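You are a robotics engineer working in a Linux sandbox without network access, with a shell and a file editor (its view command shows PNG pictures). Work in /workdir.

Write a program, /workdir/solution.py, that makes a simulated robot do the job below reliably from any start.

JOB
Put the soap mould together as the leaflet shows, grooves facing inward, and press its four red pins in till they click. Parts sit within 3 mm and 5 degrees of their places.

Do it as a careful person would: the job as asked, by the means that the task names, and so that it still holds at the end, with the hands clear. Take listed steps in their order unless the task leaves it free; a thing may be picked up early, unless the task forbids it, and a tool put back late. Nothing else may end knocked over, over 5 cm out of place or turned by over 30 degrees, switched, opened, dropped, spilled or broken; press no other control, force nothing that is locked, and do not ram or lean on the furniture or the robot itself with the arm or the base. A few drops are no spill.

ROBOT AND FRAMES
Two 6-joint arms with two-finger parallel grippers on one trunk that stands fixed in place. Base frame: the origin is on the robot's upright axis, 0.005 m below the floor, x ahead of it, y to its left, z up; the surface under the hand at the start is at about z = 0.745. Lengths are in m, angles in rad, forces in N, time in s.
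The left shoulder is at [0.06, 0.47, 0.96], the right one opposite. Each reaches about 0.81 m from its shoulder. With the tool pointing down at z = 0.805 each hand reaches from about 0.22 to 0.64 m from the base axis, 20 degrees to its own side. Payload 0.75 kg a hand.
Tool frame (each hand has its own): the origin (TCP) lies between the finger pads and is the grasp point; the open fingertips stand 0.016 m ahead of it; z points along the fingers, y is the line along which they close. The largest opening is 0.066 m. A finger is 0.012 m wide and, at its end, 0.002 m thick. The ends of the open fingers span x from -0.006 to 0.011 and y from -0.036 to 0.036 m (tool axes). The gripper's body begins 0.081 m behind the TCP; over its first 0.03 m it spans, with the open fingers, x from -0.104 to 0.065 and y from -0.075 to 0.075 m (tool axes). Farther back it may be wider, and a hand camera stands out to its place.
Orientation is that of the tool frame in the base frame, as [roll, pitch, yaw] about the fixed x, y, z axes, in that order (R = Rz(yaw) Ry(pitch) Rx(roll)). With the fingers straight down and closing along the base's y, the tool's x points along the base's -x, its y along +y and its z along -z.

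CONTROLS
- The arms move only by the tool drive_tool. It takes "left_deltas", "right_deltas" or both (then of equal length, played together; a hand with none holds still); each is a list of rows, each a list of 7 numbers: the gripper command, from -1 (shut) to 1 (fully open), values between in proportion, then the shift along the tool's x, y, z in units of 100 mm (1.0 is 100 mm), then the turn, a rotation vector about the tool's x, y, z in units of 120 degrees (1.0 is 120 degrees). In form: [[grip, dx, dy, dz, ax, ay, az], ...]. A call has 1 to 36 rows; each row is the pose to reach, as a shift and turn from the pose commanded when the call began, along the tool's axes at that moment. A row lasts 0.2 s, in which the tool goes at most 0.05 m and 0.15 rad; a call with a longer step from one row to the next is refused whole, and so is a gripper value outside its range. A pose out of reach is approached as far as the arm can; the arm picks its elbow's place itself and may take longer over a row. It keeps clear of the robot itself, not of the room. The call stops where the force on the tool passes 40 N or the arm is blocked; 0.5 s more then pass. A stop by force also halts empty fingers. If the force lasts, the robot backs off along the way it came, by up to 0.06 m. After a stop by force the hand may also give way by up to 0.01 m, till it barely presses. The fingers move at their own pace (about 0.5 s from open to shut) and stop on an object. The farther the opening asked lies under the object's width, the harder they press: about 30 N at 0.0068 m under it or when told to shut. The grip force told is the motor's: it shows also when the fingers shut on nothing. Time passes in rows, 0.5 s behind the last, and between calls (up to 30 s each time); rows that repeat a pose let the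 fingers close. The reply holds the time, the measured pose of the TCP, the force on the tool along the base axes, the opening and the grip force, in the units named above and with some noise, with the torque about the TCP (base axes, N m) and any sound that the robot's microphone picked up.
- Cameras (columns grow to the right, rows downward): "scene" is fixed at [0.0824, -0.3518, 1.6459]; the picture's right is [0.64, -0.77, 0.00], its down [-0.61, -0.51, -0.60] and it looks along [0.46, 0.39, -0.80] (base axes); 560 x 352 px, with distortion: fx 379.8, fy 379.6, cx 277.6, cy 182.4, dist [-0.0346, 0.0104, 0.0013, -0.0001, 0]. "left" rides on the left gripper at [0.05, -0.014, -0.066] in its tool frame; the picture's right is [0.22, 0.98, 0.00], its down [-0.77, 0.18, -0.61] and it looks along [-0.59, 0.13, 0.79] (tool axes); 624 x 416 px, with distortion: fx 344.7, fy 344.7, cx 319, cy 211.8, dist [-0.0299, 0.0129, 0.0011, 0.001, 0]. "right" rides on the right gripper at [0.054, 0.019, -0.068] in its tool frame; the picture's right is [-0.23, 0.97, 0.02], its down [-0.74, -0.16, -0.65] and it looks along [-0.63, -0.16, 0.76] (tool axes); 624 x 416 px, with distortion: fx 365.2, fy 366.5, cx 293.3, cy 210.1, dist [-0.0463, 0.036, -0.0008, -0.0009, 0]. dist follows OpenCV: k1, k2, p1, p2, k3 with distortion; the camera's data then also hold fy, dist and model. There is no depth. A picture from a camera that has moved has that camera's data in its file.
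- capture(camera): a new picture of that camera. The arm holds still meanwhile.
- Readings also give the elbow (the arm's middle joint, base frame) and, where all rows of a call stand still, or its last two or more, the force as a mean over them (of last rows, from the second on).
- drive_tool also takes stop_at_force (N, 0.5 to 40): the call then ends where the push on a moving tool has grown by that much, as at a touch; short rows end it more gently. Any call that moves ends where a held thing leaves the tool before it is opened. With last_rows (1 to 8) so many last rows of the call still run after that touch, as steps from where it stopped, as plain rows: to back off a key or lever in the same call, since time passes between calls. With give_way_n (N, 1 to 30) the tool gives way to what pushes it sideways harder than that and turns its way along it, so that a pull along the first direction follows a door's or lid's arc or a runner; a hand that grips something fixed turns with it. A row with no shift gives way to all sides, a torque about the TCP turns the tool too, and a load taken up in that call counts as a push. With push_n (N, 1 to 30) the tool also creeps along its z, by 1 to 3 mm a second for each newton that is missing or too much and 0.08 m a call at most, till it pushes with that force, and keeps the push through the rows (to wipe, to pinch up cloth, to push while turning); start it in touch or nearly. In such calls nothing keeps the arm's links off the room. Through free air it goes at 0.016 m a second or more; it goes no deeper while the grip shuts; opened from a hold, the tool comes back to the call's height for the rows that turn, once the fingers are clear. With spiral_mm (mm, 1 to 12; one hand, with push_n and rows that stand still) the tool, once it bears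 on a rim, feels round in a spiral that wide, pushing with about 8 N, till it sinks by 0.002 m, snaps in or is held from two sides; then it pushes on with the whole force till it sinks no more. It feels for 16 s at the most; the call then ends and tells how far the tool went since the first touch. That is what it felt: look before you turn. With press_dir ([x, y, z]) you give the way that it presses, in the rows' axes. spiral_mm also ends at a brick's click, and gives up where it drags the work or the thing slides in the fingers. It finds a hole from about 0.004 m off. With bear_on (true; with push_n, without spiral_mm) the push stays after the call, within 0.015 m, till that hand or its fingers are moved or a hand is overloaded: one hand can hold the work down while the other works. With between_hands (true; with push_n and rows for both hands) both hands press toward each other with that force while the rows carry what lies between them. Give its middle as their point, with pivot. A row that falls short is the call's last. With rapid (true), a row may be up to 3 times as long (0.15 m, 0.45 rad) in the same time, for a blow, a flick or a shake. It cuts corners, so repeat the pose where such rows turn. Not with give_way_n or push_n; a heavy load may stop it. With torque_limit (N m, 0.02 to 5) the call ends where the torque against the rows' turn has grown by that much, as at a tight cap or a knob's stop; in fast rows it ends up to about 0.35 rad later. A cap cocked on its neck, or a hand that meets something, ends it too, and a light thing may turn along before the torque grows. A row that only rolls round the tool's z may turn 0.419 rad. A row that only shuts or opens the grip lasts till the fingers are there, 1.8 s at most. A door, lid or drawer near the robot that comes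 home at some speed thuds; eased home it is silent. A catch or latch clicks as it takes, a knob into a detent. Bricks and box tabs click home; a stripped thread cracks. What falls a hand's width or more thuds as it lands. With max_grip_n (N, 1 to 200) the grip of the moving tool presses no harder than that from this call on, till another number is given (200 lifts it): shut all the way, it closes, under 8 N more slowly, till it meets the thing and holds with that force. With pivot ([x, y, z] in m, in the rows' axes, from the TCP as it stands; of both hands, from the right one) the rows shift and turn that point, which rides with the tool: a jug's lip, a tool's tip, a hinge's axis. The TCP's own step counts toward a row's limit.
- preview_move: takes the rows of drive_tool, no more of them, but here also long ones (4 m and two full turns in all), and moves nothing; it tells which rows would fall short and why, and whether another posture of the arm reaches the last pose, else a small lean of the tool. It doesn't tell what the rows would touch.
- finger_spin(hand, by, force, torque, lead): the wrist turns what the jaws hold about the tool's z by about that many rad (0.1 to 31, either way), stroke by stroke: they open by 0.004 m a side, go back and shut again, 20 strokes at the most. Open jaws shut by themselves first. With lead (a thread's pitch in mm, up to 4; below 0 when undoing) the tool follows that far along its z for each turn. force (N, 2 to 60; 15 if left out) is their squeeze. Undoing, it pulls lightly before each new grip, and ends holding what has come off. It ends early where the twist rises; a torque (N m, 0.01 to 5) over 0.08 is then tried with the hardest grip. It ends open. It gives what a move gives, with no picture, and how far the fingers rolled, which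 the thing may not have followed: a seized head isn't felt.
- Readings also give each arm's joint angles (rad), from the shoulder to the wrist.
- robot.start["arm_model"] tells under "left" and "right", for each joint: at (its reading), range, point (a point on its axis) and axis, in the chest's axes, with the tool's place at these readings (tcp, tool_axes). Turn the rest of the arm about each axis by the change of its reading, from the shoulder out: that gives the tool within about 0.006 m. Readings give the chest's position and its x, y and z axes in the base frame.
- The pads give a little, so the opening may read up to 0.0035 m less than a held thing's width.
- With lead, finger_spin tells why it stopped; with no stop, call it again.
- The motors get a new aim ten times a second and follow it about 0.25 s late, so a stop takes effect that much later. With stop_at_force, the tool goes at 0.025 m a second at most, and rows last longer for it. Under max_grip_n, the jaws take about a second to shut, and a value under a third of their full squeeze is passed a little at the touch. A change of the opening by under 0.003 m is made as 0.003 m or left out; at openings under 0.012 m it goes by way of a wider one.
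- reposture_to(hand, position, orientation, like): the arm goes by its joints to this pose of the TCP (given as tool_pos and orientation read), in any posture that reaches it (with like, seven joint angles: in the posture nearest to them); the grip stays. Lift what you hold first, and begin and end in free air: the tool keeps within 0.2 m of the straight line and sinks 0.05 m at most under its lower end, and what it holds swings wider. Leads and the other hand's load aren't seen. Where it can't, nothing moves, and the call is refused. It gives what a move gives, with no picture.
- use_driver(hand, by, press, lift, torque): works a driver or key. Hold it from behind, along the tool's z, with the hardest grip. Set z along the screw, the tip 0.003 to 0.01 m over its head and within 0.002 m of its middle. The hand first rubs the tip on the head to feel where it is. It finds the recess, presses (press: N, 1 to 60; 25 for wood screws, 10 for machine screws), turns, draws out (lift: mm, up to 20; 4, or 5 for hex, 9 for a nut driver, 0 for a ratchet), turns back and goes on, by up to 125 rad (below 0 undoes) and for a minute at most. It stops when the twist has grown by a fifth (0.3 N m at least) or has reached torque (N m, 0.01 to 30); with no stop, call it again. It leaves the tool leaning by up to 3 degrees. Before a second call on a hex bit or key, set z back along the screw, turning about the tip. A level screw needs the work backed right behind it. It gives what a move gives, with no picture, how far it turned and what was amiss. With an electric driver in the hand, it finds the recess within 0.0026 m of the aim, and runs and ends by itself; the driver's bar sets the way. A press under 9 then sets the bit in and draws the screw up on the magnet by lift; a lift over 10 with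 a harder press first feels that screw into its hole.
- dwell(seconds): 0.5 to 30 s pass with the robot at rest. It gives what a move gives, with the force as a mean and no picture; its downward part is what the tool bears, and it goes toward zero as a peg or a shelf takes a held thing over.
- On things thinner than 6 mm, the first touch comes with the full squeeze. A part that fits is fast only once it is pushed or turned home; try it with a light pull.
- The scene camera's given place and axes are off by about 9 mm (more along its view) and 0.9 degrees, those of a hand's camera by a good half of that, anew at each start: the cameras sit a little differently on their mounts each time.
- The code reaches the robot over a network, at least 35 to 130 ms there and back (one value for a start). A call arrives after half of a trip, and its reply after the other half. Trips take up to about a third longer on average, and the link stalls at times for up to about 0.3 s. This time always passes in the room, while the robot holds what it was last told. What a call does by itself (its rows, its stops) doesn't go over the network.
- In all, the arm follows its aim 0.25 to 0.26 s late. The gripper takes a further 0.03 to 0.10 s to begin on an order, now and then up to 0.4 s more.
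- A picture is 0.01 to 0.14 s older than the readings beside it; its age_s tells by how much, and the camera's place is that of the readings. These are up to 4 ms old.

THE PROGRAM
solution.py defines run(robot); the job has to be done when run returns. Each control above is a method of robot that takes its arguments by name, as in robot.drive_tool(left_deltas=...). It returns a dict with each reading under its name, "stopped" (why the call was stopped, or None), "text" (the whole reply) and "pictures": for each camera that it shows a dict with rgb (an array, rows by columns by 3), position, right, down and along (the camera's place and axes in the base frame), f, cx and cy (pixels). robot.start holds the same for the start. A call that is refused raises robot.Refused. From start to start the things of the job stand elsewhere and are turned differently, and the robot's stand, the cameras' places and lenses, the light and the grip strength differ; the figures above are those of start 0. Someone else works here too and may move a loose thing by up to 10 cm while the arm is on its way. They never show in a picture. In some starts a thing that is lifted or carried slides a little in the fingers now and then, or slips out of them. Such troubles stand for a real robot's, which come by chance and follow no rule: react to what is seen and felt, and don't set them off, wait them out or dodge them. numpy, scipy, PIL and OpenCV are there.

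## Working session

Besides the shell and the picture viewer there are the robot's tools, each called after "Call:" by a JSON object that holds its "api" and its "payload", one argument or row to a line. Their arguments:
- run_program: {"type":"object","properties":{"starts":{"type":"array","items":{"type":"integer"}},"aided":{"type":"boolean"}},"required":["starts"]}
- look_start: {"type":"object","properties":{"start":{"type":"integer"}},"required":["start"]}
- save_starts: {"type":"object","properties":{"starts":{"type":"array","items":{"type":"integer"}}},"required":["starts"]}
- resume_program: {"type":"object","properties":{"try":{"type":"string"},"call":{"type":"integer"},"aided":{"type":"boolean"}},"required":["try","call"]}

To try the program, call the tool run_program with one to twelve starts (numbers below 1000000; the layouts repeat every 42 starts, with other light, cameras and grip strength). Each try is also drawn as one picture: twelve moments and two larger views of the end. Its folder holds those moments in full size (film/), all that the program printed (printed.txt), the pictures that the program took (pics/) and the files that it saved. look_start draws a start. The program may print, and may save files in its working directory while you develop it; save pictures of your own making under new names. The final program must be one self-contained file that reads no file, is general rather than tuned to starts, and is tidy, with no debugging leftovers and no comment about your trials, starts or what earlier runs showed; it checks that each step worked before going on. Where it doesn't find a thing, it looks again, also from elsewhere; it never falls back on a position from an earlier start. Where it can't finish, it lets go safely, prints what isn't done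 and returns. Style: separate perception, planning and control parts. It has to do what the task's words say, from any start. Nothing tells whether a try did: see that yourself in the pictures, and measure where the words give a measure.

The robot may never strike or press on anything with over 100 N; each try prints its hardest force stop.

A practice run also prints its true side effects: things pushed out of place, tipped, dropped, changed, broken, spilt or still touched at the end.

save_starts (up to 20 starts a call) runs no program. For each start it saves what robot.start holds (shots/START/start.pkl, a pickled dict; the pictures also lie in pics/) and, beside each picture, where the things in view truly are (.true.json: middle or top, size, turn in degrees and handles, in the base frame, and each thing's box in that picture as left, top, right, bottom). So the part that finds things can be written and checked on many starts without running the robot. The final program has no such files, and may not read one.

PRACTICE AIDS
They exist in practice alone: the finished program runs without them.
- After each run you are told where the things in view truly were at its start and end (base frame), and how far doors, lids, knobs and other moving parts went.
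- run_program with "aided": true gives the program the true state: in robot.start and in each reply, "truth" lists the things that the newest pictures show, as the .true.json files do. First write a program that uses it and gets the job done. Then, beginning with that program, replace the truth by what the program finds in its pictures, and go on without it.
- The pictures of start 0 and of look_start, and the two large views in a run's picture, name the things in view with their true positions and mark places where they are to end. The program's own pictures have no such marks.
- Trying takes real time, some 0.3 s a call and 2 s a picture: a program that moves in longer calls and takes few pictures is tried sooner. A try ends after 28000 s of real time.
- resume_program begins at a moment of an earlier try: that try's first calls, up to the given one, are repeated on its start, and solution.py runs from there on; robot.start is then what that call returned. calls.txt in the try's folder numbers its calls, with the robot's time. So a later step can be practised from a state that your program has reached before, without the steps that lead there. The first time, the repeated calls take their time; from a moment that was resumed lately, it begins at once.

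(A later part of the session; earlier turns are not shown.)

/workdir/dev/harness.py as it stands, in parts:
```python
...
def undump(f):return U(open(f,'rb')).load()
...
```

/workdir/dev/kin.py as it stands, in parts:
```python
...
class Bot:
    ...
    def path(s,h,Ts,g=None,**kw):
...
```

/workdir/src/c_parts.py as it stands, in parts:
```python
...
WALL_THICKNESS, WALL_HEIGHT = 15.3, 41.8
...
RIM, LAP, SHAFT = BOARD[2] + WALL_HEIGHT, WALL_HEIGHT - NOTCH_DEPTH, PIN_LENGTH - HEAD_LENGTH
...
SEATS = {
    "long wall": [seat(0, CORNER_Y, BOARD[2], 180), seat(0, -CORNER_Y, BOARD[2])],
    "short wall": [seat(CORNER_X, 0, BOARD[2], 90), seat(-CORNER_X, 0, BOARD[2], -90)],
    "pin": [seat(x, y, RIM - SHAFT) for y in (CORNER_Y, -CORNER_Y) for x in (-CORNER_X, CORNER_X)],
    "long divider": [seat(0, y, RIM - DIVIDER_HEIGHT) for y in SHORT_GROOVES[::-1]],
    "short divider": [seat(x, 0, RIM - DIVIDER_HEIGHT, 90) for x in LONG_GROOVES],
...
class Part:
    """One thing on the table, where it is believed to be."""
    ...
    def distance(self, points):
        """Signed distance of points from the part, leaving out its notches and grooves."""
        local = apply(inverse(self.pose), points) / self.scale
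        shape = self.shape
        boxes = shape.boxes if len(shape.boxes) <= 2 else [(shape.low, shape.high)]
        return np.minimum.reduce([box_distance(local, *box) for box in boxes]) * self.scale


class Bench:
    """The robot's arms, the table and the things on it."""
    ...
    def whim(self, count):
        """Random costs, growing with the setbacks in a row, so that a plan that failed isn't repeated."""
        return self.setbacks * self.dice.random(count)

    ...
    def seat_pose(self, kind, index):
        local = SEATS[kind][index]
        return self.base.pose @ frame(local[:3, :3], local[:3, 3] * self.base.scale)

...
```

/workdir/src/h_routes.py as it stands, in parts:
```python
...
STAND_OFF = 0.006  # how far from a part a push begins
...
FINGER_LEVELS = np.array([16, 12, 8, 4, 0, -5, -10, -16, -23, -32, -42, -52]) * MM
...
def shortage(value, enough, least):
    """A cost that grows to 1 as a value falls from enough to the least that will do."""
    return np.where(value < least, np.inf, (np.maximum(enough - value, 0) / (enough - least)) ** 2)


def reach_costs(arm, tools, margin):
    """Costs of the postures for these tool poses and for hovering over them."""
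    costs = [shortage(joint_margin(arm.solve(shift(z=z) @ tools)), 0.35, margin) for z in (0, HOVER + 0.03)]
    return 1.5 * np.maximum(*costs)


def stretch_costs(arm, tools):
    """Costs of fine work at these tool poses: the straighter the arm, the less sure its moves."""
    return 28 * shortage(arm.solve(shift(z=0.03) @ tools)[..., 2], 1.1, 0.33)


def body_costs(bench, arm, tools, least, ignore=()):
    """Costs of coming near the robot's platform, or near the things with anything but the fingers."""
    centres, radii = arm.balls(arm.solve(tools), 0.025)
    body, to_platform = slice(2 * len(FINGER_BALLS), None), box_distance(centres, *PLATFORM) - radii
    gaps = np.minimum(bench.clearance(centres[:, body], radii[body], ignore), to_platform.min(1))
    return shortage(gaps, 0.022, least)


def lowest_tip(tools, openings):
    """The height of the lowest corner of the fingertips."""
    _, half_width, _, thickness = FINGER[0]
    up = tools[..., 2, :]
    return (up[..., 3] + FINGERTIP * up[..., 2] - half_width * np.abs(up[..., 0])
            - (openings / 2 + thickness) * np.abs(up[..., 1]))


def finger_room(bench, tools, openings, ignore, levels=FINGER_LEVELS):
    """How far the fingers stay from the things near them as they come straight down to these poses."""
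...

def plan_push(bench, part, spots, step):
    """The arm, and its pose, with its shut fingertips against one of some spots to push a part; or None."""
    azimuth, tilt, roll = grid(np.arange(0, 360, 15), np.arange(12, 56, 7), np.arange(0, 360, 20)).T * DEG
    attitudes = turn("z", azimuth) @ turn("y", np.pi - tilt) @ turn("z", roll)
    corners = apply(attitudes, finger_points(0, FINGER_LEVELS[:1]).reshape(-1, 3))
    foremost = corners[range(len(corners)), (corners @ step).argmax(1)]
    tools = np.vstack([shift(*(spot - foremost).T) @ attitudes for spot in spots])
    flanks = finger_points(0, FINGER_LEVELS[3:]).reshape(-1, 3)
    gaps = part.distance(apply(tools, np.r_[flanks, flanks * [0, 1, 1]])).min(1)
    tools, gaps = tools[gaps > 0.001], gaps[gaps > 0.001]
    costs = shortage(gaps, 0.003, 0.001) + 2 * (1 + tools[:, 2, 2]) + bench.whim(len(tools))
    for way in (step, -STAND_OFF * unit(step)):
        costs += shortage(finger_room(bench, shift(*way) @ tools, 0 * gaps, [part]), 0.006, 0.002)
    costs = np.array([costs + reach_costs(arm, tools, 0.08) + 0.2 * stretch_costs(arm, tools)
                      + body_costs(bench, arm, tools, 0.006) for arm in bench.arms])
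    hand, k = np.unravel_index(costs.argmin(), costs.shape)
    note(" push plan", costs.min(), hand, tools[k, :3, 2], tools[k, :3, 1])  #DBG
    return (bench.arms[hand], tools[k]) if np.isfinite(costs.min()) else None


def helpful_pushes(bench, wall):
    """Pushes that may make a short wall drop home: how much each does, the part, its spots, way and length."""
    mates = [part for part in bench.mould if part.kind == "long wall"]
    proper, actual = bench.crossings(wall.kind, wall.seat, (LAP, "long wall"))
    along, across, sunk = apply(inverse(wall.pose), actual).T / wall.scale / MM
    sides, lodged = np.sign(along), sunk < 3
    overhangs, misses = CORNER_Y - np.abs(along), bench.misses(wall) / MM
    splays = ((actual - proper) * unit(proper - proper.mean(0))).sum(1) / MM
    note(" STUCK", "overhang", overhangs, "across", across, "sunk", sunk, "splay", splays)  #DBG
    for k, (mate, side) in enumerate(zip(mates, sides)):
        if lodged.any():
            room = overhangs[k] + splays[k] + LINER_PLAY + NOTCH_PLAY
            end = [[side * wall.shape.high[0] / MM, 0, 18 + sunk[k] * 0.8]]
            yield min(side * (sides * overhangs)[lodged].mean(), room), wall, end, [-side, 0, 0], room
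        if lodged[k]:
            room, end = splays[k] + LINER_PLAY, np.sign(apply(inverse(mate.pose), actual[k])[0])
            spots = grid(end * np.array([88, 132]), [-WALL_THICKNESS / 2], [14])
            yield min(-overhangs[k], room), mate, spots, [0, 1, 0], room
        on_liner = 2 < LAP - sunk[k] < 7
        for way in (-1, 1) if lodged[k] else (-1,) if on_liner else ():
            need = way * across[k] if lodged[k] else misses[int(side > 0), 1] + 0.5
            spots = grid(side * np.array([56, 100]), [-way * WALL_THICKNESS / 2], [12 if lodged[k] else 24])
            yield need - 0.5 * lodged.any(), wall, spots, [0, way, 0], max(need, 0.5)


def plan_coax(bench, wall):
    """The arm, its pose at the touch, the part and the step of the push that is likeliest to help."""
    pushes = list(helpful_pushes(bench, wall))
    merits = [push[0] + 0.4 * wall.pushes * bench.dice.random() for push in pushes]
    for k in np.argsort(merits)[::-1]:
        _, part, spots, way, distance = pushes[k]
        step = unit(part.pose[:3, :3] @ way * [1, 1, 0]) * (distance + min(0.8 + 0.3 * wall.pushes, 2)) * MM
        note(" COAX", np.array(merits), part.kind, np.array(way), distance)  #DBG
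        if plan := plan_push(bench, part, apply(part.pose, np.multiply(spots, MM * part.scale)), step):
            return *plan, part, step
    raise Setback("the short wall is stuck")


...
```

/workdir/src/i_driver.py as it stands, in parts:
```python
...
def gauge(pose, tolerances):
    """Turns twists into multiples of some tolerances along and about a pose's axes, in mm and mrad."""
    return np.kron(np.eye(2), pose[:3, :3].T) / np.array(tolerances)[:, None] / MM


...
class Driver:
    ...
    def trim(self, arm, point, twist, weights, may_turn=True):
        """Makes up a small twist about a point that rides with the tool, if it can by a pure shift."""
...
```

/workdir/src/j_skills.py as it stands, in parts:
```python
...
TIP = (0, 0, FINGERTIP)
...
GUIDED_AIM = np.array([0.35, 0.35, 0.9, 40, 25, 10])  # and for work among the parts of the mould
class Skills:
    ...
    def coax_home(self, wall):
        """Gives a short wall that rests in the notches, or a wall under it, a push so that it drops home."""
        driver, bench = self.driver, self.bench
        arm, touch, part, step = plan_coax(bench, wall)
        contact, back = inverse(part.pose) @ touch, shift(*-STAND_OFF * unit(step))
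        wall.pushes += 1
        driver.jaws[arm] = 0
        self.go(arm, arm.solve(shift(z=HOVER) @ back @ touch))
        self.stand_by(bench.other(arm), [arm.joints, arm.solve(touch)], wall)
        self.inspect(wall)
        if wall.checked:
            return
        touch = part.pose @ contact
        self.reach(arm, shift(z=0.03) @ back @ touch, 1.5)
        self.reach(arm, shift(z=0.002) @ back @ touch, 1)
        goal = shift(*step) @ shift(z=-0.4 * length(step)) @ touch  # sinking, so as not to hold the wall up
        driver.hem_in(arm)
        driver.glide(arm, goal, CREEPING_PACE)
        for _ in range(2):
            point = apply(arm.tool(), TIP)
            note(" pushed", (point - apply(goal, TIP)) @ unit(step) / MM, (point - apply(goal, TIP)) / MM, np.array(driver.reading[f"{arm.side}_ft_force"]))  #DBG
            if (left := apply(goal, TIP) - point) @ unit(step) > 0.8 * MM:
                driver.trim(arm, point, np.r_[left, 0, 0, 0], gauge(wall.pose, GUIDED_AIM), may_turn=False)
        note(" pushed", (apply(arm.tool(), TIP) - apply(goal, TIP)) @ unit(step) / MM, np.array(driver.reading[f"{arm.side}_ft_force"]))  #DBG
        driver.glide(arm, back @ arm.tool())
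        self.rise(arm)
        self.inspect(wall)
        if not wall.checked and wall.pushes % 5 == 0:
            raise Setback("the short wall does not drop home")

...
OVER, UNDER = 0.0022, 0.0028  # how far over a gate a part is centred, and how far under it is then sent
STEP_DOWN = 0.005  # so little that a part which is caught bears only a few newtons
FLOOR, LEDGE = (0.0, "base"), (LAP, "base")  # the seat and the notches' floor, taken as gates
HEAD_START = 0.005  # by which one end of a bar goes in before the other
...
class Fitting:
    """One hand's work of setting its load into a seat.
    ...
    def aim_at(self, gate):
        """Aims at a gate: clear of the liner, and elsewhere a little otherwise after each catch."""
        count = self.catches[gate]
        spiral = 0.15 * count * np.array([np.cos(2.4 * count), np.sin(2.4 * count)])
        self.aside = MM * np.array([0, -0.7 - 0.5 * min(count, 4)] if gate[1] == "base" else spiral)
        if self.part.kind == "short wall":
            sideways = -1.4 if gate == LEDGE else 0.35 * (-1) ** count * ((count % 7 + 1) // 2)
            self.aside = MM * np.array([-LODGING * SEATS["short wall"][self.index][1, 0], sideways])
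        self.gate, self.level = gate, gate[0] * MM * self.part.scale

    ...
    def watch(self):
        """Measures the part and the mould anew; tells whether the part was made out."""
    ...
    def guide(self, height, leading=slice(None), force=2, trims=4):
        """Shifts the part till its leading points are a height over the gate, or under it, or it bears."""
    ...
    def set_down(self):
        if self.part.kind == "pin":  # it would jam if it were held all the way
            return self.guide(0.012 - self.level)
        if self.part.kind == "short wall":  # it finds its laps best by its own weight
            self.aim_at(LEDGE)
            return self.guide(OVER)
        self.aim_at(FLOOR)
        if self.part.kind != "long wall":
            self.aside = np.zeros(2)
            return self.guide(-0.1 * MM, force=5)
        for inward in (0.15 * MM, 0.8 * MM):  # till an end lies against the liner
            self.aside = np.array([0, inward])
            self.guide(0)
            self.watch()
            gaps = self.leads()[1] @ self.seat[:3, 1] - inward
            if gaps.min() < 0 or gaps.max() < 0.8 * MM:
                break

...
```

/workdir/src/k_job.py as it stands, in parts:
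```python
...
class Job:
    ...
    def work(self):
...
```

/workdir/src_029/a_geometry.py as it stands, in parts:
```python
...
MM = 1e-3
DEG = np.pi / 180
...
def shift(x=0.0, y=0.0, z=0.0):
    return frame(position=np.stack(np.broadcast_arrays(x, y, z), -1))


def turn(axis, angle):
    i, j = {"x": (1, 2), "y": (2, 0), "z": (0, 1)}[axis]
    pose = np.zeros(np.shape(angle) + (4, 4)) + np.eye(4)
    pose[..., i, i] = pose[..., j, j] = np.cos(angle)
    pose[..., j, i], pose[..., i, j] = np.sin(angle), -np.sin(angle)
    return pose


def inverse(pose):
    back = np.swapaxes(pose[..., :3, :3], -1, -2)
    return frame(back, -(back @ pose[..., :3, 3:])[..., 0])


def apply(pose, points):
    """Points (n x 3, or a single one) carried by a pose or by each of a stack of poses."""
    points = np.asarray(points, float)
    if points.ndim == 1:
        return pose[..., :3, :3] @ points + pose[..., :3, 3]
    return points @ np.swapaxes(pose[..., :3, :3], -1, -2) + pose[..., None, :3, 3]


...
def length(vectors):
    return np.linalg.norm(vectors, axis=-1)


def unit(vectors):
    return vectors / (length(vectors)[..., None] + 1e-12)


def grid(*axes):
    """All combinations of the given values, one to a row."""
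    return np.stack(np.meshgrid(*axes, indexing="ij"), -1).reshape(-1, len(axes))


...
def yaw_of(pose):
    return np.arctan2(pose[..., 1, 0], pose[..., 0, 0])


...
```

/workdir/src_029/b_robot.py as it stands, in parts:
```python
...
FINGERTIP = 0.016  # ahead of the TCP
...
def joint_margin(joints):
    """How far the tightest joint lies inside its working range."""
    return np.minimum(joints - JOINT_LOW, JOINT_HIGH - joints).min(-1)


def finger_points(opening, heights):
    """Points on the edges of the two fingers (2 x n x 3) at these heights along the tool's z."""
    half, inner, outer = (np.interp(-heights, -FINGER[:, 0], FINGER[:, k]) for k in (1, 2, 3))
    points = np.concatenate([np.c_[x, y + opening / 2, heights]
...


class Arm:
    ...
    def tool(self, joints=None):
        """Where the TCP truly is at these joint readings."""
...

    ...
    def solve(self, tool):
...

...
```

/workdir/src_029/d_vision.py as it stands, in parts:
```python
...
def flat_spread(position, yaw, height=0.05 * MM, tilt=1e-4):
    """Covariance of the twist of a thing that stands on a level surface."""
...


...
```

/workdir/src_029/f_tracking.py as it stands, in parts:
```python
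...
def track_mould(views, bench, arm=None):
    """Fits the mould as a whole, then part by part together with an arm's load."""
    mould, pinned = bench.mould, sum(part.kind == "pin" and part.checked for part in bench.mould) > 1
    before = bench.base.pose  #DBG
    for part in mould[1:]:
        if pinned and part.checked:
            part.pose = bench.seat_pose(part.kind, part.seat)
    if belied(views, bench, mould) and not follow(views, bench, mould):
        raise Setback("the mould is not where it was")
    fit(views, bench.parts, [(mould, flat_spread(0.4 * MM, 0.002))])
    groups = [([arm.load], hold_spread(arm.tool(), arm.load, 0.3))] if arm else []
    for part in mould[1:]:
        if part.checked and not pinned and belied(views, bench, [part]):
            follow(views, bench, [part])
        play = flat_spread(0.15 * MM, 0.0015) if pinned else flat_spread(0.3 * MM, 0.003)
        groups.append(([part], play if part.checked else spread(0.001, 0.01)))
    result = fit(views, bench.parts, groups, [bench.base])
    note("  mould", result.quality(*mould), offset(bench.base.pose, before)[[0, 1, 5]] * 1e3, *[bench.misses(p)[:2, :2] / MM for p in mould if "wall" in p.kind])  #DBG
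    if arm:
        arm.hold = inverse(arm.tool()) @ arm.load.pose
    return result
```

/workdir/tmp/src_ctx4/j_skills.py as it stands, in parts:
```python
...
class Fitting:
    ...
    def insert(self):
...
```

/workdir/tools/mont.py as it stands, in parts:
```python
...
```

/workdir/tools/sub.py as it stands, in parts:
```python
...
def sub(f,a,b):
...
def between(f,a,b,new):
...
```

```bash
cd /workdir && export OPENBLAS_NUM_THREADS=1 && cat > tmp/e.py <<'EOF'
exec(open('tools/sub.py').read())
between('h_','def plan_push(','def helpful_pushes(','''def touching_poses(bench, part, spot, way):
    """Poses in which the shut fingers touch a part at a spot, or with their flank near it; and costs."""
    azimuth, tilt, roll = grid(np.arange(0, 360, 15), np.arange(5, 56, 7), np.arange(0, 360, 20)).T * DEG
    tools = turn("z", azimuth) @ turn("y", np.pi - tilt) @ turn("z", roll)
    corners = apply(tools, finger_points(0, FINGER_LEVELS[:1]).reshape(-1, 3))
    tools[:, :3, 3] = spot - corners[range(len(tools)), (corners @ way).argmax(1)]
    tools = tools[np.max([joint_margin(arm.solve(tools)) for arm in bench.arms], 0) > 0]
    edges = finger_points(0, np.arange(FINGERTIP, -0.04, -0.003)).reshape(-1, 3)
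    skin = apply(tools, np.r_[edges, edges * [0.3, 1, 1]]) - spot
    aside = skin - (skin @ way)[..., None] * way
    facing = part.distance(spot + 0.004 * way + aside) < 0.001
    depths = np.where(facing, skin @ way + 0.06 * length(aside), 0)
    wedging = (depths / (length(aside) + 0.001)).max(1)
    costs = 4 * shortage(-wedging, 0, -0.8) + depths.max(1) / 0.004 + 2 * (1 + tools[:, 2, 2])
    return shift(*np.outer(-way, np.where(facing, skin @ way, 0).max(1))) @ tools, costs


def plan_push(bench, part, spots, step):
    """The arm, and its pose, with its shut fingers against one of some spots to push a part; or None."""
    tools, costs = map(np.concatenate, zip(*[touching_poses(bench, part, spot, unit(step)) for spot in spots]))
    costs += bench.whim(len(tools)) + (lowest_tip(tools, 0) - part.pose[2, 3]) / 0.015  # lest it tip over
    for way in (step, -STAND_OFF * unit(step)):
        costs += shortage(finger_room(bench, shift(*way) @ tools, np.zeros(len(tools)), [part]), 0.006, 0.002)
    costs = np.array([costs + reach_costs(arm, tools, 0.06) + 0.2 * stretch_costs(arm, tools)
                      + body_costs(bench, arm, tools, 0.006) for arm in bench.arms])
    if not np.isfinite(costs).any():
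        return None
    hand, k = np.unravel_index(costs.argmin(), costs.shape)
    note(" push plan", costs.min(), hand, part.pose[:3, :3].T @ tools[k, :3, 2], part.pose[:3, :3].T @ tools[k, :3, 1], apply(inverse(part.pose) @ tools[k], [0, 0, FINGERTIP]) / MM)  #DBG
    return bench.arms[hand], tools[k]


''')
sub('h_','spots = grid(end * np.array([88, 132]), [-WALL_THICKNESS / 2], [14])','spots = grid(end * np.array([88, 130]), [-WALL_THICKNESS / 2], (12, 32))')
sub('h_','''        on_liner = 2 < LAP - sunk[k] < 7
''','''        on_liner = 2 < LAP - sunk[k] < 7
        if not lodged.any() and LAP - sunk[k] > 2:
            yield -0.5 * on_liner, wall, [[side * 62, 0, WALL_HEIGHT]], [0, 0, -1], 3
''')
sub('h_','''        step = unit(part.pose[:3, :3] @ way * [1, 1, 0]) * (distance + min(0.8 + 0.3 * wall.pushes, 2)) * MM
''','''        step = apply(turn("z", yaw_of(part.pose)), way) * (distance + min(0.8 + 0.3 * wall.pushes, 2)) * MM
''')
sub('f_','''        play = flat_spread(0.15 * MM, 0.0015) if pinned else flat_spread(0.3 * MM, 0.003)
''','''        slide = np.r_[part.pose[:3, 0], 0, 0, 0] * MM
        play = flat_spread(0.15 * MM, 0.0015) if pinned else flat_spread(0.3 * MM, 0.003) + np.outer(slide, slide)
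''')
between('j_','''        for _ in range(2):
            point = apply(arm.tool(), TIP)''','''        note(" pushed", (apply(arm.tool(), TIP)''','''        lag = np.inf
        for _ in range(2):
            point = apply(arm.tool(), TIP)
            left = apply(goal, TIP) - point
            note(" pushed", -left @ unit(step) / MM, -left / MM, np.array(driver.reading[f"{arm.side}_ft_force"]))  #DBG
            gain, lag = lag - left @ unit(step), left @ unit(step)
            if lag < 0.8 * MM or gain < 0.5 * MM:
                break
            driver.trim(arm, point, np.r_[left, 0, 0, 0], gauge(wall.pose, GUIDED_AIM), may_turn=False)
''')
sub('j_','FLOOR, LEDGE = (0.0, "base"), (LAP, "base")','FLOOR, LEDGE = (0.0, "base"), (LAP, "long wall")')
sub('j_','sideways = -1.4 if gate','sideways = -0.6 if gate')
sub('j_','''            return self.guide(OVER)
''','''            return self.guide(OVER, trims=1)
''')
EOF
cat tools/sub.py; python tmp/e.py
cat > tmp/r.py <<'EOF'
import sys;sys.path.insert(0,'dev')
from load import *
_n=note
def note(*a):
    if a[0]==' push plan':_n(*a)
    if a[0]==' COAX':print('   ',a[2],a[3],end='')
for d in sys.argv[1:]:
    job=undump(sorted(glob.glob(d+'/ck_*step2.pkl'))[0]);bench=job.bench;bench.setbacks=0
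    print(d,bench.base.pose[:3,3],yaw_of(bench.base.pose)/DEG)
    far=[p for p in bench.parts if p.kind=='long wall' and p.seat==0][0];far.pose=bench.seat_pose('long wall',0)@shift(y=-.0026)
    for index in (0,1):
        s=-SEATS["short wall"][index][1,0]
        seat=bench.seat_pose("short wall",index)
        for name,pose in (("far up",seat@shift(-s*.0015,0,.011)@turn("y",s*.115)),):
            w=Part("short wall",pose,bench.base.scale,index);bench.parts.append(w)
            t=time.time()
            try:plan_coax(bench,w)
            except Setback as e:print(e)
            bench.parts.remove(w)
print(round(time.time()-t,1))
EOF
python tmp/r.py runs/030_* runs/029_start{6,8,12,16,19,57}
```

```text
import glob
def sub(f,a,b):
    f=glob.glob('/workdir/src/'+f+'*')[0] if '/' not in f else f
    s=open(f).read();assert s.count(a)==1,(f,s.count(a),a);open(f,'w').write(s.replace(a,b))
def between(f,a,b,new):
    f=glob.glob('/workdir/src/'+f+'*')[0] if '/' not in f else f
    s=open(f).read();i=s.index(a);j=s.index(b,i+1) if b else len(s);open(f,'w').write(s[:i]+new+s[j:])
runs/030_start10 [0.45 0.13 0.75] -79.99213213583155
   0    0.0  STUCK overhang [0.1 -1.6] across [-0.5 0.0] sunk [19.4 -0.2] splay [0.1 2.6]
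   0    0.0  COAX [1.4 -1.6 1.6 -0.5 -0.5] long wall [0.0 1.0 0.0] 2.950
   0    0.0  push plan 5.165 0 [-0.6 0.1 -0.8] [0.4 0.9 -0.2] [-86.0 -15.6 29.2]
   0    0.0  STUCK overhang [-0.0 -1.6] across [0.5 0.0] sunk [19.4 -0.2] splay [0.2 2.6]
   0    0.0  COAX [1.4 -1.6 1.6 -0.5 -0.5] long wall [0.0 1.0 0.0] 2.950
   0    0.0  push plan 1.099 0 [-0.5 0.4 -0.8] [0.8 -0.0 -0.6] [131.6 -13.3 9.0]
runs/030_start18 [0.52 0.06 0.74] -81.02804479914668
   0    0.0  STUCK overhang [-1.6 -0.7] across [0.0 -0.4] sunk [-0.0 19.6] splay [2.6 0.9]
   0    0.0  COAX [-1.6 1.6 -0.5 -0.5 1.5] long wall [0.0 1.0 0.0] 2.950
   0    0.0  COAX [-1.6 1.6 -0.5 -0.5 1.5] short wall [1.0 0.0 0.0] 1.512
   0    0.0  push plan 1.335 1 [0.3 0.0 -0.9] [-0.1 1.0 0.0] [-112.0 1.6 32.6]
   0    0.0  STUCK overhang [-1.6 0.4] across [0.0 0.4] sunk [-0.0 19.1] splay [2.6 -0.2]
   0    0.0  COAX [-1.6 1.6 -0.5 -0.5 1.4] long wall [0.0 1.0 0.0] 2.950
   0    0.0  push plan 3.285 0 [-0.6 0.1 -0.8] [0.4 0.9 -0.2] [136.7 -15.8 9.2]
runs/030_start2 [0.47 0.08 0.75] -76.0433439225284
   0    0.0  STUCK overhang [-0.8 -1.6] across [-0.2 0.0] sunk [19.5 -0.1] splay [1.1 2.6]
   0    0.0  COAX [1.5 -1.6 1.6 -0.5 -0.5] long wall [0.0 1.0 0.0] 2.950
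   0    0.0  push plan 7.266 0 [-0.6 -0.0 -0.8] [0.2 0.9 -0.2] [-86.2 -16.1 29.6]
   0    0.0  STUCK overhang [0.4 -1.6] across [0.2 0.0] sunk [19.5 -0.1] splay [-0.2 2.6]
   0    0.0  COAX [1.5 -1.6 1.6 -0.5 -0.5] long wall [0.0 1.0 0.0] 2.950
   0    0.0  push plan 1.270 0 [-0.3 0.3 -0.9] [0.1 1.0 0.3] [138.3 -10.4 9.6]
runs/030_start3 [0.54 0.01 0.74] -72.04239736317756
   0    0.0  STUCK overhang [-1.0 -1.6] across [-1.1 0.0] sunk [19.6 -0.2] splay [1.3 2.6]
   0    0.0  COAX [1.5 -1.6 1.6 -0.5 -0.5] long wall [0.0 1.0 0.0] 2.950
   0    0.0  COAX [1.5 -1.6 1.6 -0.5 -0.5] short wall [1.0 0.0 0.0] 1.477
   0    0.0  push plan 1.327 1 [0.4 -0.2 -0.9] [-0.6 -0.8 -0.1] [-110.0 1.6 31.2]
   0    0.0  STUCK overhang [0.5 -1.6] across [1.1 0.0] sunk [19.1 -0.2] splay [-0.3 2.6]
   0    0.0  COAX [1.4 -1.6 1.6 -0.5 -0.5] long wall [0.0 1.0 0.0] 2.950
   0    0.0  push plan 2.616 0 [-0.7 0.2 -0.7] [0.7 -0.0 -0.7] [132.0 -15.1 9.8]
runs/030_start5 [ 0.51 -0.02  0.74] -103.72804232497234
   0    0.0  STUCK overhang [-0.7 -1.6] across [-1.2 -0.0] sunk [19.4 -0.1] splay [1.0 2.6]
   0    0.0  COAX [1.5 -1.6 1.6 -0.5 -0.5] long wall [0.0 1.0 0.0] 2.950
   0    0.0  push plan 2.835 1 [0.5 0.1 -0.8] [-0.7 0.6 -0.4] [-134.3 -17.1 10.5]
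   0    0.0  STUCK overhang [0.2 -1.6] across [1.2 -0.0] sunk [19.9 -0.1] splay [0.1 2.6]
   0    0.0  COAX [1.5 -1.6 1.6 -0.5 -0.5] long wall [0.0 1.0 0.0] 2.950
   0    0.0  COAX [1.5 -1.6 1.6 -0.5 -0.5] short wall [-1.0 0.0 0.0] 1.529
   0    0.0  push plan 1.326 0 [-0.3 -0.1 -0.9] [-0.1 -1.0 0.1] [111.5 1.4 32.6]Traceback (most recent call last):
  File "/workdir/tmp/r.py", line 8, in <module>
    job=undump(sorted(glob.glob(d+'/ck_*step2.pkl'))[0]);bench=job.bench;bench.setbacks=0
               ~~~~~~~~~~~~~~~~~~~~~~~~~~~~~~~~~~~~~^^^
IndexError: list index out of range
```

```bash
cd /workdir && export OPENBLAS_NUM_THREADS=1 && cat > tmp/e.py <<'EOF'
exec(open('tools/sub.py').read())
sub('h_','spots = grid(end * np.array([88, 130]), [-WALL_THICKNESS / 2], (12, 32))','spots = grid(end * np.array([130, 80, 30, -20]), [-WALL_THICKNESS / 2], (12, 34))')
EOF
python tmp/e.py; sed -i 's/^def note/import load\ndef nn/; s/^for d in sys.argv/load.note=nn\nfor d in sys.argv/' tmp/r.py
python tmp/r.py runs/030_start{10,18,2,3,5} runs/029_start{6,7,8,12,16,19,57}
```

```text
runs/030_start10 [0.45 0.13 0.75] -79.99213213583155
    long wall [0 1 0]   0    0.0  push plan 2.852 0 [-0.6 0.3 -0.8] [0.4 0.9 0.0] [23.4 -12.6 30.5]
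    long wall [0 1 0]   0    0.0  push plan 1.099 0 [-0.5 0.4 -0.8] [0.8 -0.0 -0.6] [131.6 -13.3 9.0]
runs/030_start18 [0.52 0.06 0.74] -81.02804479914668
    long wall [0 1 0]   0    0.0  push plan 7.217 0 [-0.6 -0.1 -0.8] [-0.4 -0.8 0.4] [23.6 -18.1 32.9]
    long wall [0 1 0]   0    0.0  push plan 3.285 0 [-0.6 0.1 -0.8] [0.4 0.9 -0.2] [136.7 -15.8 9.2]
runs/030_start2 [0.47 0.08 0.75] -76.0433439225284
    long wall [0 1 0]   0    0.0  push plan 3.138 0 [-0.6 0.3 -0.8] [0.2 0.9 0.2] [24.7 -10.7 8.2]
    long wall [0 1 0]   0    0.0  push plan 1.270 0 [-0.3 0.3 -0.9] [0.1 1.0 0.3] [138.3 -10.4 9.6]
runs/030_start3 [0.54 0.01 0.74] -72.04239736317756
    long wall [0 1 0]   0    0.0  push plan 8.104 0 [-0.6 -0.1 -0.8] [0.3 0.9 -0.4] [23.8 -18.1 32.4]
    long wall [0 1 0]   0    0.0  push plan 2.616 0 [-0.7 0.2 -0.7] [0.7 -0.0 -0.7] [132.0 -15.1 9.8]
runs/030_start5 [ 0.51 -0.02  0.74] -103.72804232497234
    long wall [0 1 0]   0    0.0  push plan 2.835 1 [0.5 0.1 -0.8] [-0.7 0.6 -0.4] [-134.3 -17.1 10.5]
    long wall [0 1 0]   0    0.0  push plan 6.122 1 [0.6 -0.0 -0.8] [0.2 -0.9 0.2] [-24.3 -16.0 31.6]
runs/029_start6 [ 0.41 -0.06  0.73] -100.84735360233505
    long wall [0 1 0]   0    0.0  push plan 0.938 1 [0.3 0.5 -0.8] [0.9 0.0 0.4] [-128.8 -12.9 8.5]
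    long wall [0 1 0]   0    0.0  push plan 2.566 1 [0.5 0.4 -0.8] [0.8 0.1 0.6] [-19.8 -13.1 8.6]
runs/029_start7 [0.47 0.05 0.75] -91.25011582392018
    long wall [0 1 0]   0    0.0  push plan 4.260 1 [0.6 0.0 -0.8] [-0.0 1.0 -0.0] [-138.0 -12.1 31.0]
    long wall [0 1 0]   0    0.0  push plan 3.677 0 [-0.6 0.2 -0.8] [0.2 1.0 -0.0] [137.4 -13.9 8.5]
runs/029_start8 [0.46 0.08 0.74] -89.34043420359507
    long wall [0 1 0]   0    0.0  push plan 4.532 0 [-0.5 0.0 -0.8] [0.3 0.9 -0.2] [23.5 -14.3 30.4]
    long wall [0 1 0]   0    0.0  push plan 2.960 0 [-0.5 0.1 -0.8] [-0.7 -0.6 0.4] [127.6 -16.6 9.9]
runs/029_start12 [ 0.43 -0.02  0.74] -103.26082417293745
    long wall [0 1 0]   0    0.0  push plan 2.130 1 [0.5 0.3 -0.8] [-0.7 0.7 -0.2] [-128.2 -15.0 9.0]
    long wall [0 1 0]   0    0.0  push plan 3.222 1 [0.5 0.1 -0.8] [-0.2 1.0 0.0] [-23.9 -12.6 29.8]
runs/029_start16 [0.5  0.03 0.75] -80.72400359476575
    long wall [0 1 0]   0    0.0  push plan 6.478 0 [-0.6 -0.1 -0.8] [0.4 0.8 -0.4] [22.9 -17.8 31.7]
    long wall [0 1 0]   0    0.0  push plan 2.777 0 [-0.7 0.1 -0.7] [-0.6 -0.7 0.5] [130.4 -15.7 9.6]
runs/029_start19 [ 0.48 -0.01  0.74] -84.62424960887472
    long wall [0 1 0]   0    0.0  push plan 4.657 1 [0.4 -0.2 -0.9] [0.0 1.0 -0.1] [-134.2 -12.8 31.5]
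    long wall [0 1 0]   0    0.0  push plan 3.401 0 [-0.6 0.1 -0.8] [0.3 0.9 -0.2] [131.9 -15.6 8.7]
runs/029_start57 [ 0.43 -0.05  0.74] -103.68643026470951
    long wall [0 1 0]   0    0.0  push plan 1.222 1 [0.3 0.3 -0.9] [-0.1 1.0 0.3] [-133.2 -10.1 9.2]
    long wall [0 1 0]   0    0.0  push plan 2.331 1 [0.5 0.3 -0.8] [0.2 -1.0 -0.2] [-24.4 -12.4 8.3]
4.7
```

```bash
cd /workdir && export OPENBLAS_NUM_THREADS=1 && cat > dev/act_splay.py <<'EOF'
def act(job):
    old=Fitting.set_down
    def set_down(self):
        if self.part.kind=='long wall' and self.index==0:
            self.aim_at(FLOOR);self.aside=np.array([0,-2.0*MM]);self.guide(0);self.watch();return self.guide(0)
        return old(self)
    Fitting.set_down=set_down
    def sits(self,part):
        misses=self.misses(part)/MM
        return (np.c_[np.abs(misses[:, :2]), misses[:, 2]] < (4,4,2.4)).all()
    Bench.sits=sits
    job.work()
EOF
rm -f runs/029_*/k_*watch.pkl runs/029_*/k_*part.pkl; python tools/build.py stop=4 action=dev/act_splay.py
```

```text
{'stop': '4', 'action': '/workdir/dev/act_splay.py'}
2963 lines
```

Call:
{"api": "run_program", "payload": {
  "starts": [44,45,60,52],
  "aided": true
}}

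```text
start 44: the program ran to its end; ended at 614 s after 420 calls; force stops 0; side effects: none; picture: runs/031_start44/film.png
truly, at the start (base frame, m): long mould wall middle [0.409, 0.272, 0.768], turned 8.0 degrees; short mould wall middle [0.324, 0.483, 0.768], turned -148.0 degrees; long mould wall middle [0.416, 0.333, 0.768], turned -1.0 degrees; short mould wall middle [0.246, 0.247, 0.768], turned -80.0 degrees; long divider middle [0.591, -0.102, 0.775], turned 1.0 degrees; long divider middle [0.591, -0.131, 0.775], turned -179.0 degrees; short divider middle [0.592, -0.161, 0.775], turned -179.0 degrees; short divider middle [0.593, -0.19, 0.775], turned -179.0 degrees; short divider middle [0.593, -0.219, 0.775], turned -180.0 degrees; short divider middle [0.594, -0.249, 0.775], turned -179.0 degrees; locking pin middle [0.376, -0.151, 0.754], turned -87.0 degrees; locking pin middle [0.412, -0.169, 0.754], turned 76.0 degrees; locking pin middle [0.383, 0.238, 0.754], turned 74.0 degrees; pin block middle [0.299, 0.044, 0.764], turned -76.0 degrees; mould base middle [0.459, 0.083, 0.758], turned -76.0 degrees; divider holder middle [0.592, -0.175, 0.757], turned -89.0 degrees
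truly, at the end (base frame, m): long mould wall middle [0.541, 0.104, 0.786], turned 104.0 degrees; short mould wall middle [0.431, 0.197, 0.786], turned -166.0 degrees; long mould wall middle [0.377, 0.064, 0.786], turned -76.0 degrees; short mould wall middle [0.487, -0.03, 0.786], turned 14.0 degrees; long divider middle [0.591, -0.102, 0.775], turned 1.0 degrees; long divider middle [0.591, -0.131, 0.775], turned -179.0 degrees; short divider middle [0.592, -0.161, 0.775], turned -179.0 degrees; short divider middle [0.593, -0.19, 0.775], turned -179.0 degrees; short divider middle [0.593, -0.219, 0.775], turned -180.0 degrees; short divider middle [0.594, -0.249, 0.775], turned -179.0 degrees; locking pin middle [0.376, -0.151, 0.754], turned -87.0 degrees; locking pin middle [0.412, -0.169, 0.754], turned 76.0 degrees; locking pin middle [0.383, 0.238, 0.754], turned 74.0 degrees; mould base middle [0.459, 0.083, 0.758], turned -76.0 degrees; pin block middle [0.299, 0.044, 0.764], turned -76.0 degrees; soap mould leaflet middle [0.744, 0.28, 0.887], turned -72.0 degrees
Setback: the long wall does not sit in its place.

start 45: the program ran to its end; ended at 1341 s after 823 calls; force stops 0; side effects: none; picture: runs/031_start45/film.png
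truly, at the start (base frame, m): long mould wall middle [0.557, 0.395, 0.766], turned 19.0 degrees; short mould wall middle [0.418, 0.311, 0.766], turned 14.0 degrees; long mould wall middle [0.521, 0.269, 0.766], turned 9.0 degrees; short mould wall middle [0.487, 0.466, 0.766], turned 6.0 degrees; long divider middle [0.563, -0.203, 0.772], turned -166.0 degrees; long divider middle [0.57, -0.231, 0.772], turned -166.0 degrees; short divider middle [0.577, -0.259, 0.772], turned -166.0 degrees; short divider middle [0.584, -0.288, 0.772], turned -166.0 degrees; short divider middle [0.591, -0.316, 0.772], turned -166.0 degrees; short divider middle [0.598, -0.344, 0.772], turned -166.0 degrees; locking pin middle [0.356, 0.192, 0.752], turned 93.0 degrees; locking pin middle [0.387, 0.224, 0.752], turned 53.0 degrees; locking pin middle [0.407, -0.258, 0.752], turned -147.0 degrees; locking pin middle [0.405, -0.089, 0.752], turned 94.0 degrees; pin block middle [0.363, -0.016, 0.761], turned -80.0 degrees; mould base middle [0.537, 0.009, 0.756], turned -72.0 degrees
truly, at the end (base frame, m): long mould wall middle [0.617, 0.036, 0.783], turned 108.0 degrees; short mould wall middle [0.571, -0.101, 0.796], turned 18.0 degrees; long mould wall middle [0.457, -0.016, 0.784], turned -72.0 degrees; short mould wall middle [0.501, 0.119, 0.783], turned -162.0 degrees; long divider middle [0.563, -0.203, 0.772], turned -166.0 degrees; long divider middle [0.57, -0.231, 0.772], turned -166.0 degrees; short divider middle [0.577, -0.259, 0.772], turned -166.0 degrees; short divider middle [0.584, -0.288, 0.772], turned -166.0 degrees; short divider middle [0.591, -0.316, 0.772], turned -166.0 degrees; short divider middle [0.598, -0.344, 0.772], turned -166.0 degrees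; locking pin middle [0.356, 0.192, 0.752], turned 93.0 degrees; locking pin middle [0.387, 0.224, 0.752], turned 53.0 degrees; locking pin middle [0.407, -0.258, 0.752], turned -147.0 degrees; locking pin middle [0.405, -0.089, 0.752], turned 94.0 degrees; divider holder middle [0.581, -0.273, 0.754], turned -76.0 degrees
Setback: the long wall slipped out of the left hand.
Setback: the short wall does not drop home.
Setback: the short wall does not drop home.
Setback: the short wall does not drop home.
Setback: the short wall does not drop home.
Not done: 1 of the short walls are not in place.
Not done: 4 of the pins are not in place.
Not done: 2 of the long dividers are not in place.
Not done: 4 of the short dividers are not in place.

start 60: the program ran to its end; ended at 407 s after 243 calls; force stops 0; side effects: none; picture: runs/031_start60/film.png
truly, at the start (base frame, m): long mould wall middle [0.476, 0.254, 0.76], turned 7.0 degrees; short mould wall middle [0.386, 0.383, 0.76], turned -167.0 degrees; long mould wall middle [0.506, 0.44, 0.76], turned -29.0 degrees; short mould wall middle [0.496, 0.298, 0.76], turned -178.0 degrees; long divider middle [0.602, -0.193, 0.766], turned 141.0 degrees; long divider middle [0.584, -0.216, 0.766], turned 141.0 degrees; short divider middle [0.565, -0.239, 0.766], turned 141.0 degrees; short divider middle [0.547, -0.262, 0.766], turned 141.0 degrees; short divider middle [0.529, -0.285, 0.766], turned 141.0 degrees; short divider middle [0.51, -0.308, 0.766], turned 141.0 degrees; locking pin middle [0.355, -0.096, 0.746], turned -54.0 degrees; locking pin middle [0.407, -0.202, 0.746], turned -142.0 degrees; locking pin middle [0.348, -0.143, 0.746], turned -102.0 degrees; locking pin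 middle [0.316, -0.008, 0.746], turned 142.0 degrees; pin block middle [0.354, 0.039, 0.756], turned -83.0 degrees; mould base middle [0.524, 0.062, 0.75], turned -81.0 degrees
truly, at the end (base frame, m): long mould wall middle [0.441, 0.048, 0.778], turned -81.0 degrees; short mould wall middle [0.386, 0.383, 0.76], turned -167.0 degrees; long mould wall middle [0.61, 0.076, 0.778], turned 98.0 degrees; short mould wall middle [0.496, 0.298, 0.76], turned -178.0 degrees; long divider middle [0.602, -0.193, 0.766], turned 141.0 degrees; long divider middle [0.584, -0.216, 0.766], turned 141.0 degrees; short divider middle [0.565, -0.239, 0.766], turned 141.0 degrees; short divider middle [0.547, -0.262, 0.766], turned 141.0 degrees; short divider middle [0.529, -0.285, 0.766], turned 141.0 degrees; short divider middle [0.51, -0.308, 0.766], turned 141.0 degrees; locking pin middle [0.355, -0.096, 0.746], turned -54.0 degrees; locking pin middle [0.407, -0.202, 0.746], turned -142.0 degrees; locking pin middle [0.348, -0.143, 0.746], turned -102.0 degrees; locking pin middle [0.316, -0.008, 0.746], turned 142.0 degrees
Setback: the long wall does not sit in its place.
Setback: there is no way to put in a long wall.
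Setback: there is no way to put in a long wall.
Setback: the right arm finds no free way.
Setback: the right arm finds no free way.
Not done: 1 of the long walls are not in place.
Not done: 2 of the short walls are not in place.
Not done: 4 of the pins are not in place.
Not done: 2 of the long dividers are not in place.
Not done: 4 of the short dividers are not in place.

start 52: the program ran to its end; ended at 444 s after 303 calls; force stops 0; side effects: none; picture: runs/031_start52/film.png
truly, at the start (base frame, m): long mould wall middle [0.419, 0.32, 0.771], turned 5.0 degrees; short mould wall middle [0.35, 0.467, 0.771], turned -177.0 degrees; long mould wall middle [0.365, 0.582, 0.771], turned 0.0 degrees; short mould wall middle [0.456, 0.412, 0.771], turned 36.0 degrees; long divider middle [0.474, -0.068, 0.778], turned -165.0 degrees; long divider middle [0.482, -0.096, 0.778], turned -165.0 degrees; short divider middle [0.489, -0.124, 0.778], turned -165.0 degrees; short divider middle [0.496, -0.152, 0.778], turned -165.0 degrees; short divider middle [0.504, -0.18, 0.778], turned -165.0 degrees; short divider middle [0.511, -0.208, 0.778], turned 15.0 degrees; locking pin middle [0.238, 0.296, 0.757], turned 56.0 degrees; locking pin middle [0.284, 0.202, 0.757], turned 142.0 degrees; locking pin middle [0.284, 0.26, 0.757], turned 68.0 degrees; locking pin middle [0.269, 0.362, 0.757], turned 167.0 degrees; pin block middle [0.287, 0.1, 0.766], turned -80.0 degrees; divider holder middle [0.493, -0.138, 0.76], turned -75.0 degrees
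truly, at the end (base frame, m): long mould wall middle [0.367, 0.114, 0.789], turned -80.0 degrees; short mould wall middle [0.428, 0.243, 0.789], turned -169.0 degrees; long mould wall middle [0.531, 0.145, 0.789], turned 100.0 degrees; short mould wall middle [0.469, 0.016, 0.789], turned 11.0 degrees; long divider middle [0.474, -0.068, 0.778], turned -165.0 degrees; long divider middle [0.482, -0.096, 0.778], turned -165.0 degrees; short divider middle [0.489, -0.124, 0.778], turned -165.0 degrees; short divider middle [0.496, -0.152, 0.778], turned -165.0 degrees; short divider middle [0.504, -0.18, 0.778], turned -165.0 degrees; short divider middle [0.511, -0.208, 0.778], turned 15.0 degrees; locking pin middle [0.238, 0.296, 0.757], turned 56.0 degrees; locking pin middle [0.284, 0.202, 0.757], turned 142.0 degrees; locking pin middle [0.284, 0.26, 0.757], turned 68.0 degrees; locking pin middle [0.269, 0.362, 0.757], turned 167.0 degrees; mould base middle [0.449, 0.129, 0.761], turned -80.0 degrees; soap mould leaflet middle [0.783, 0.16, 0.881], turned -86.0 degrees
```

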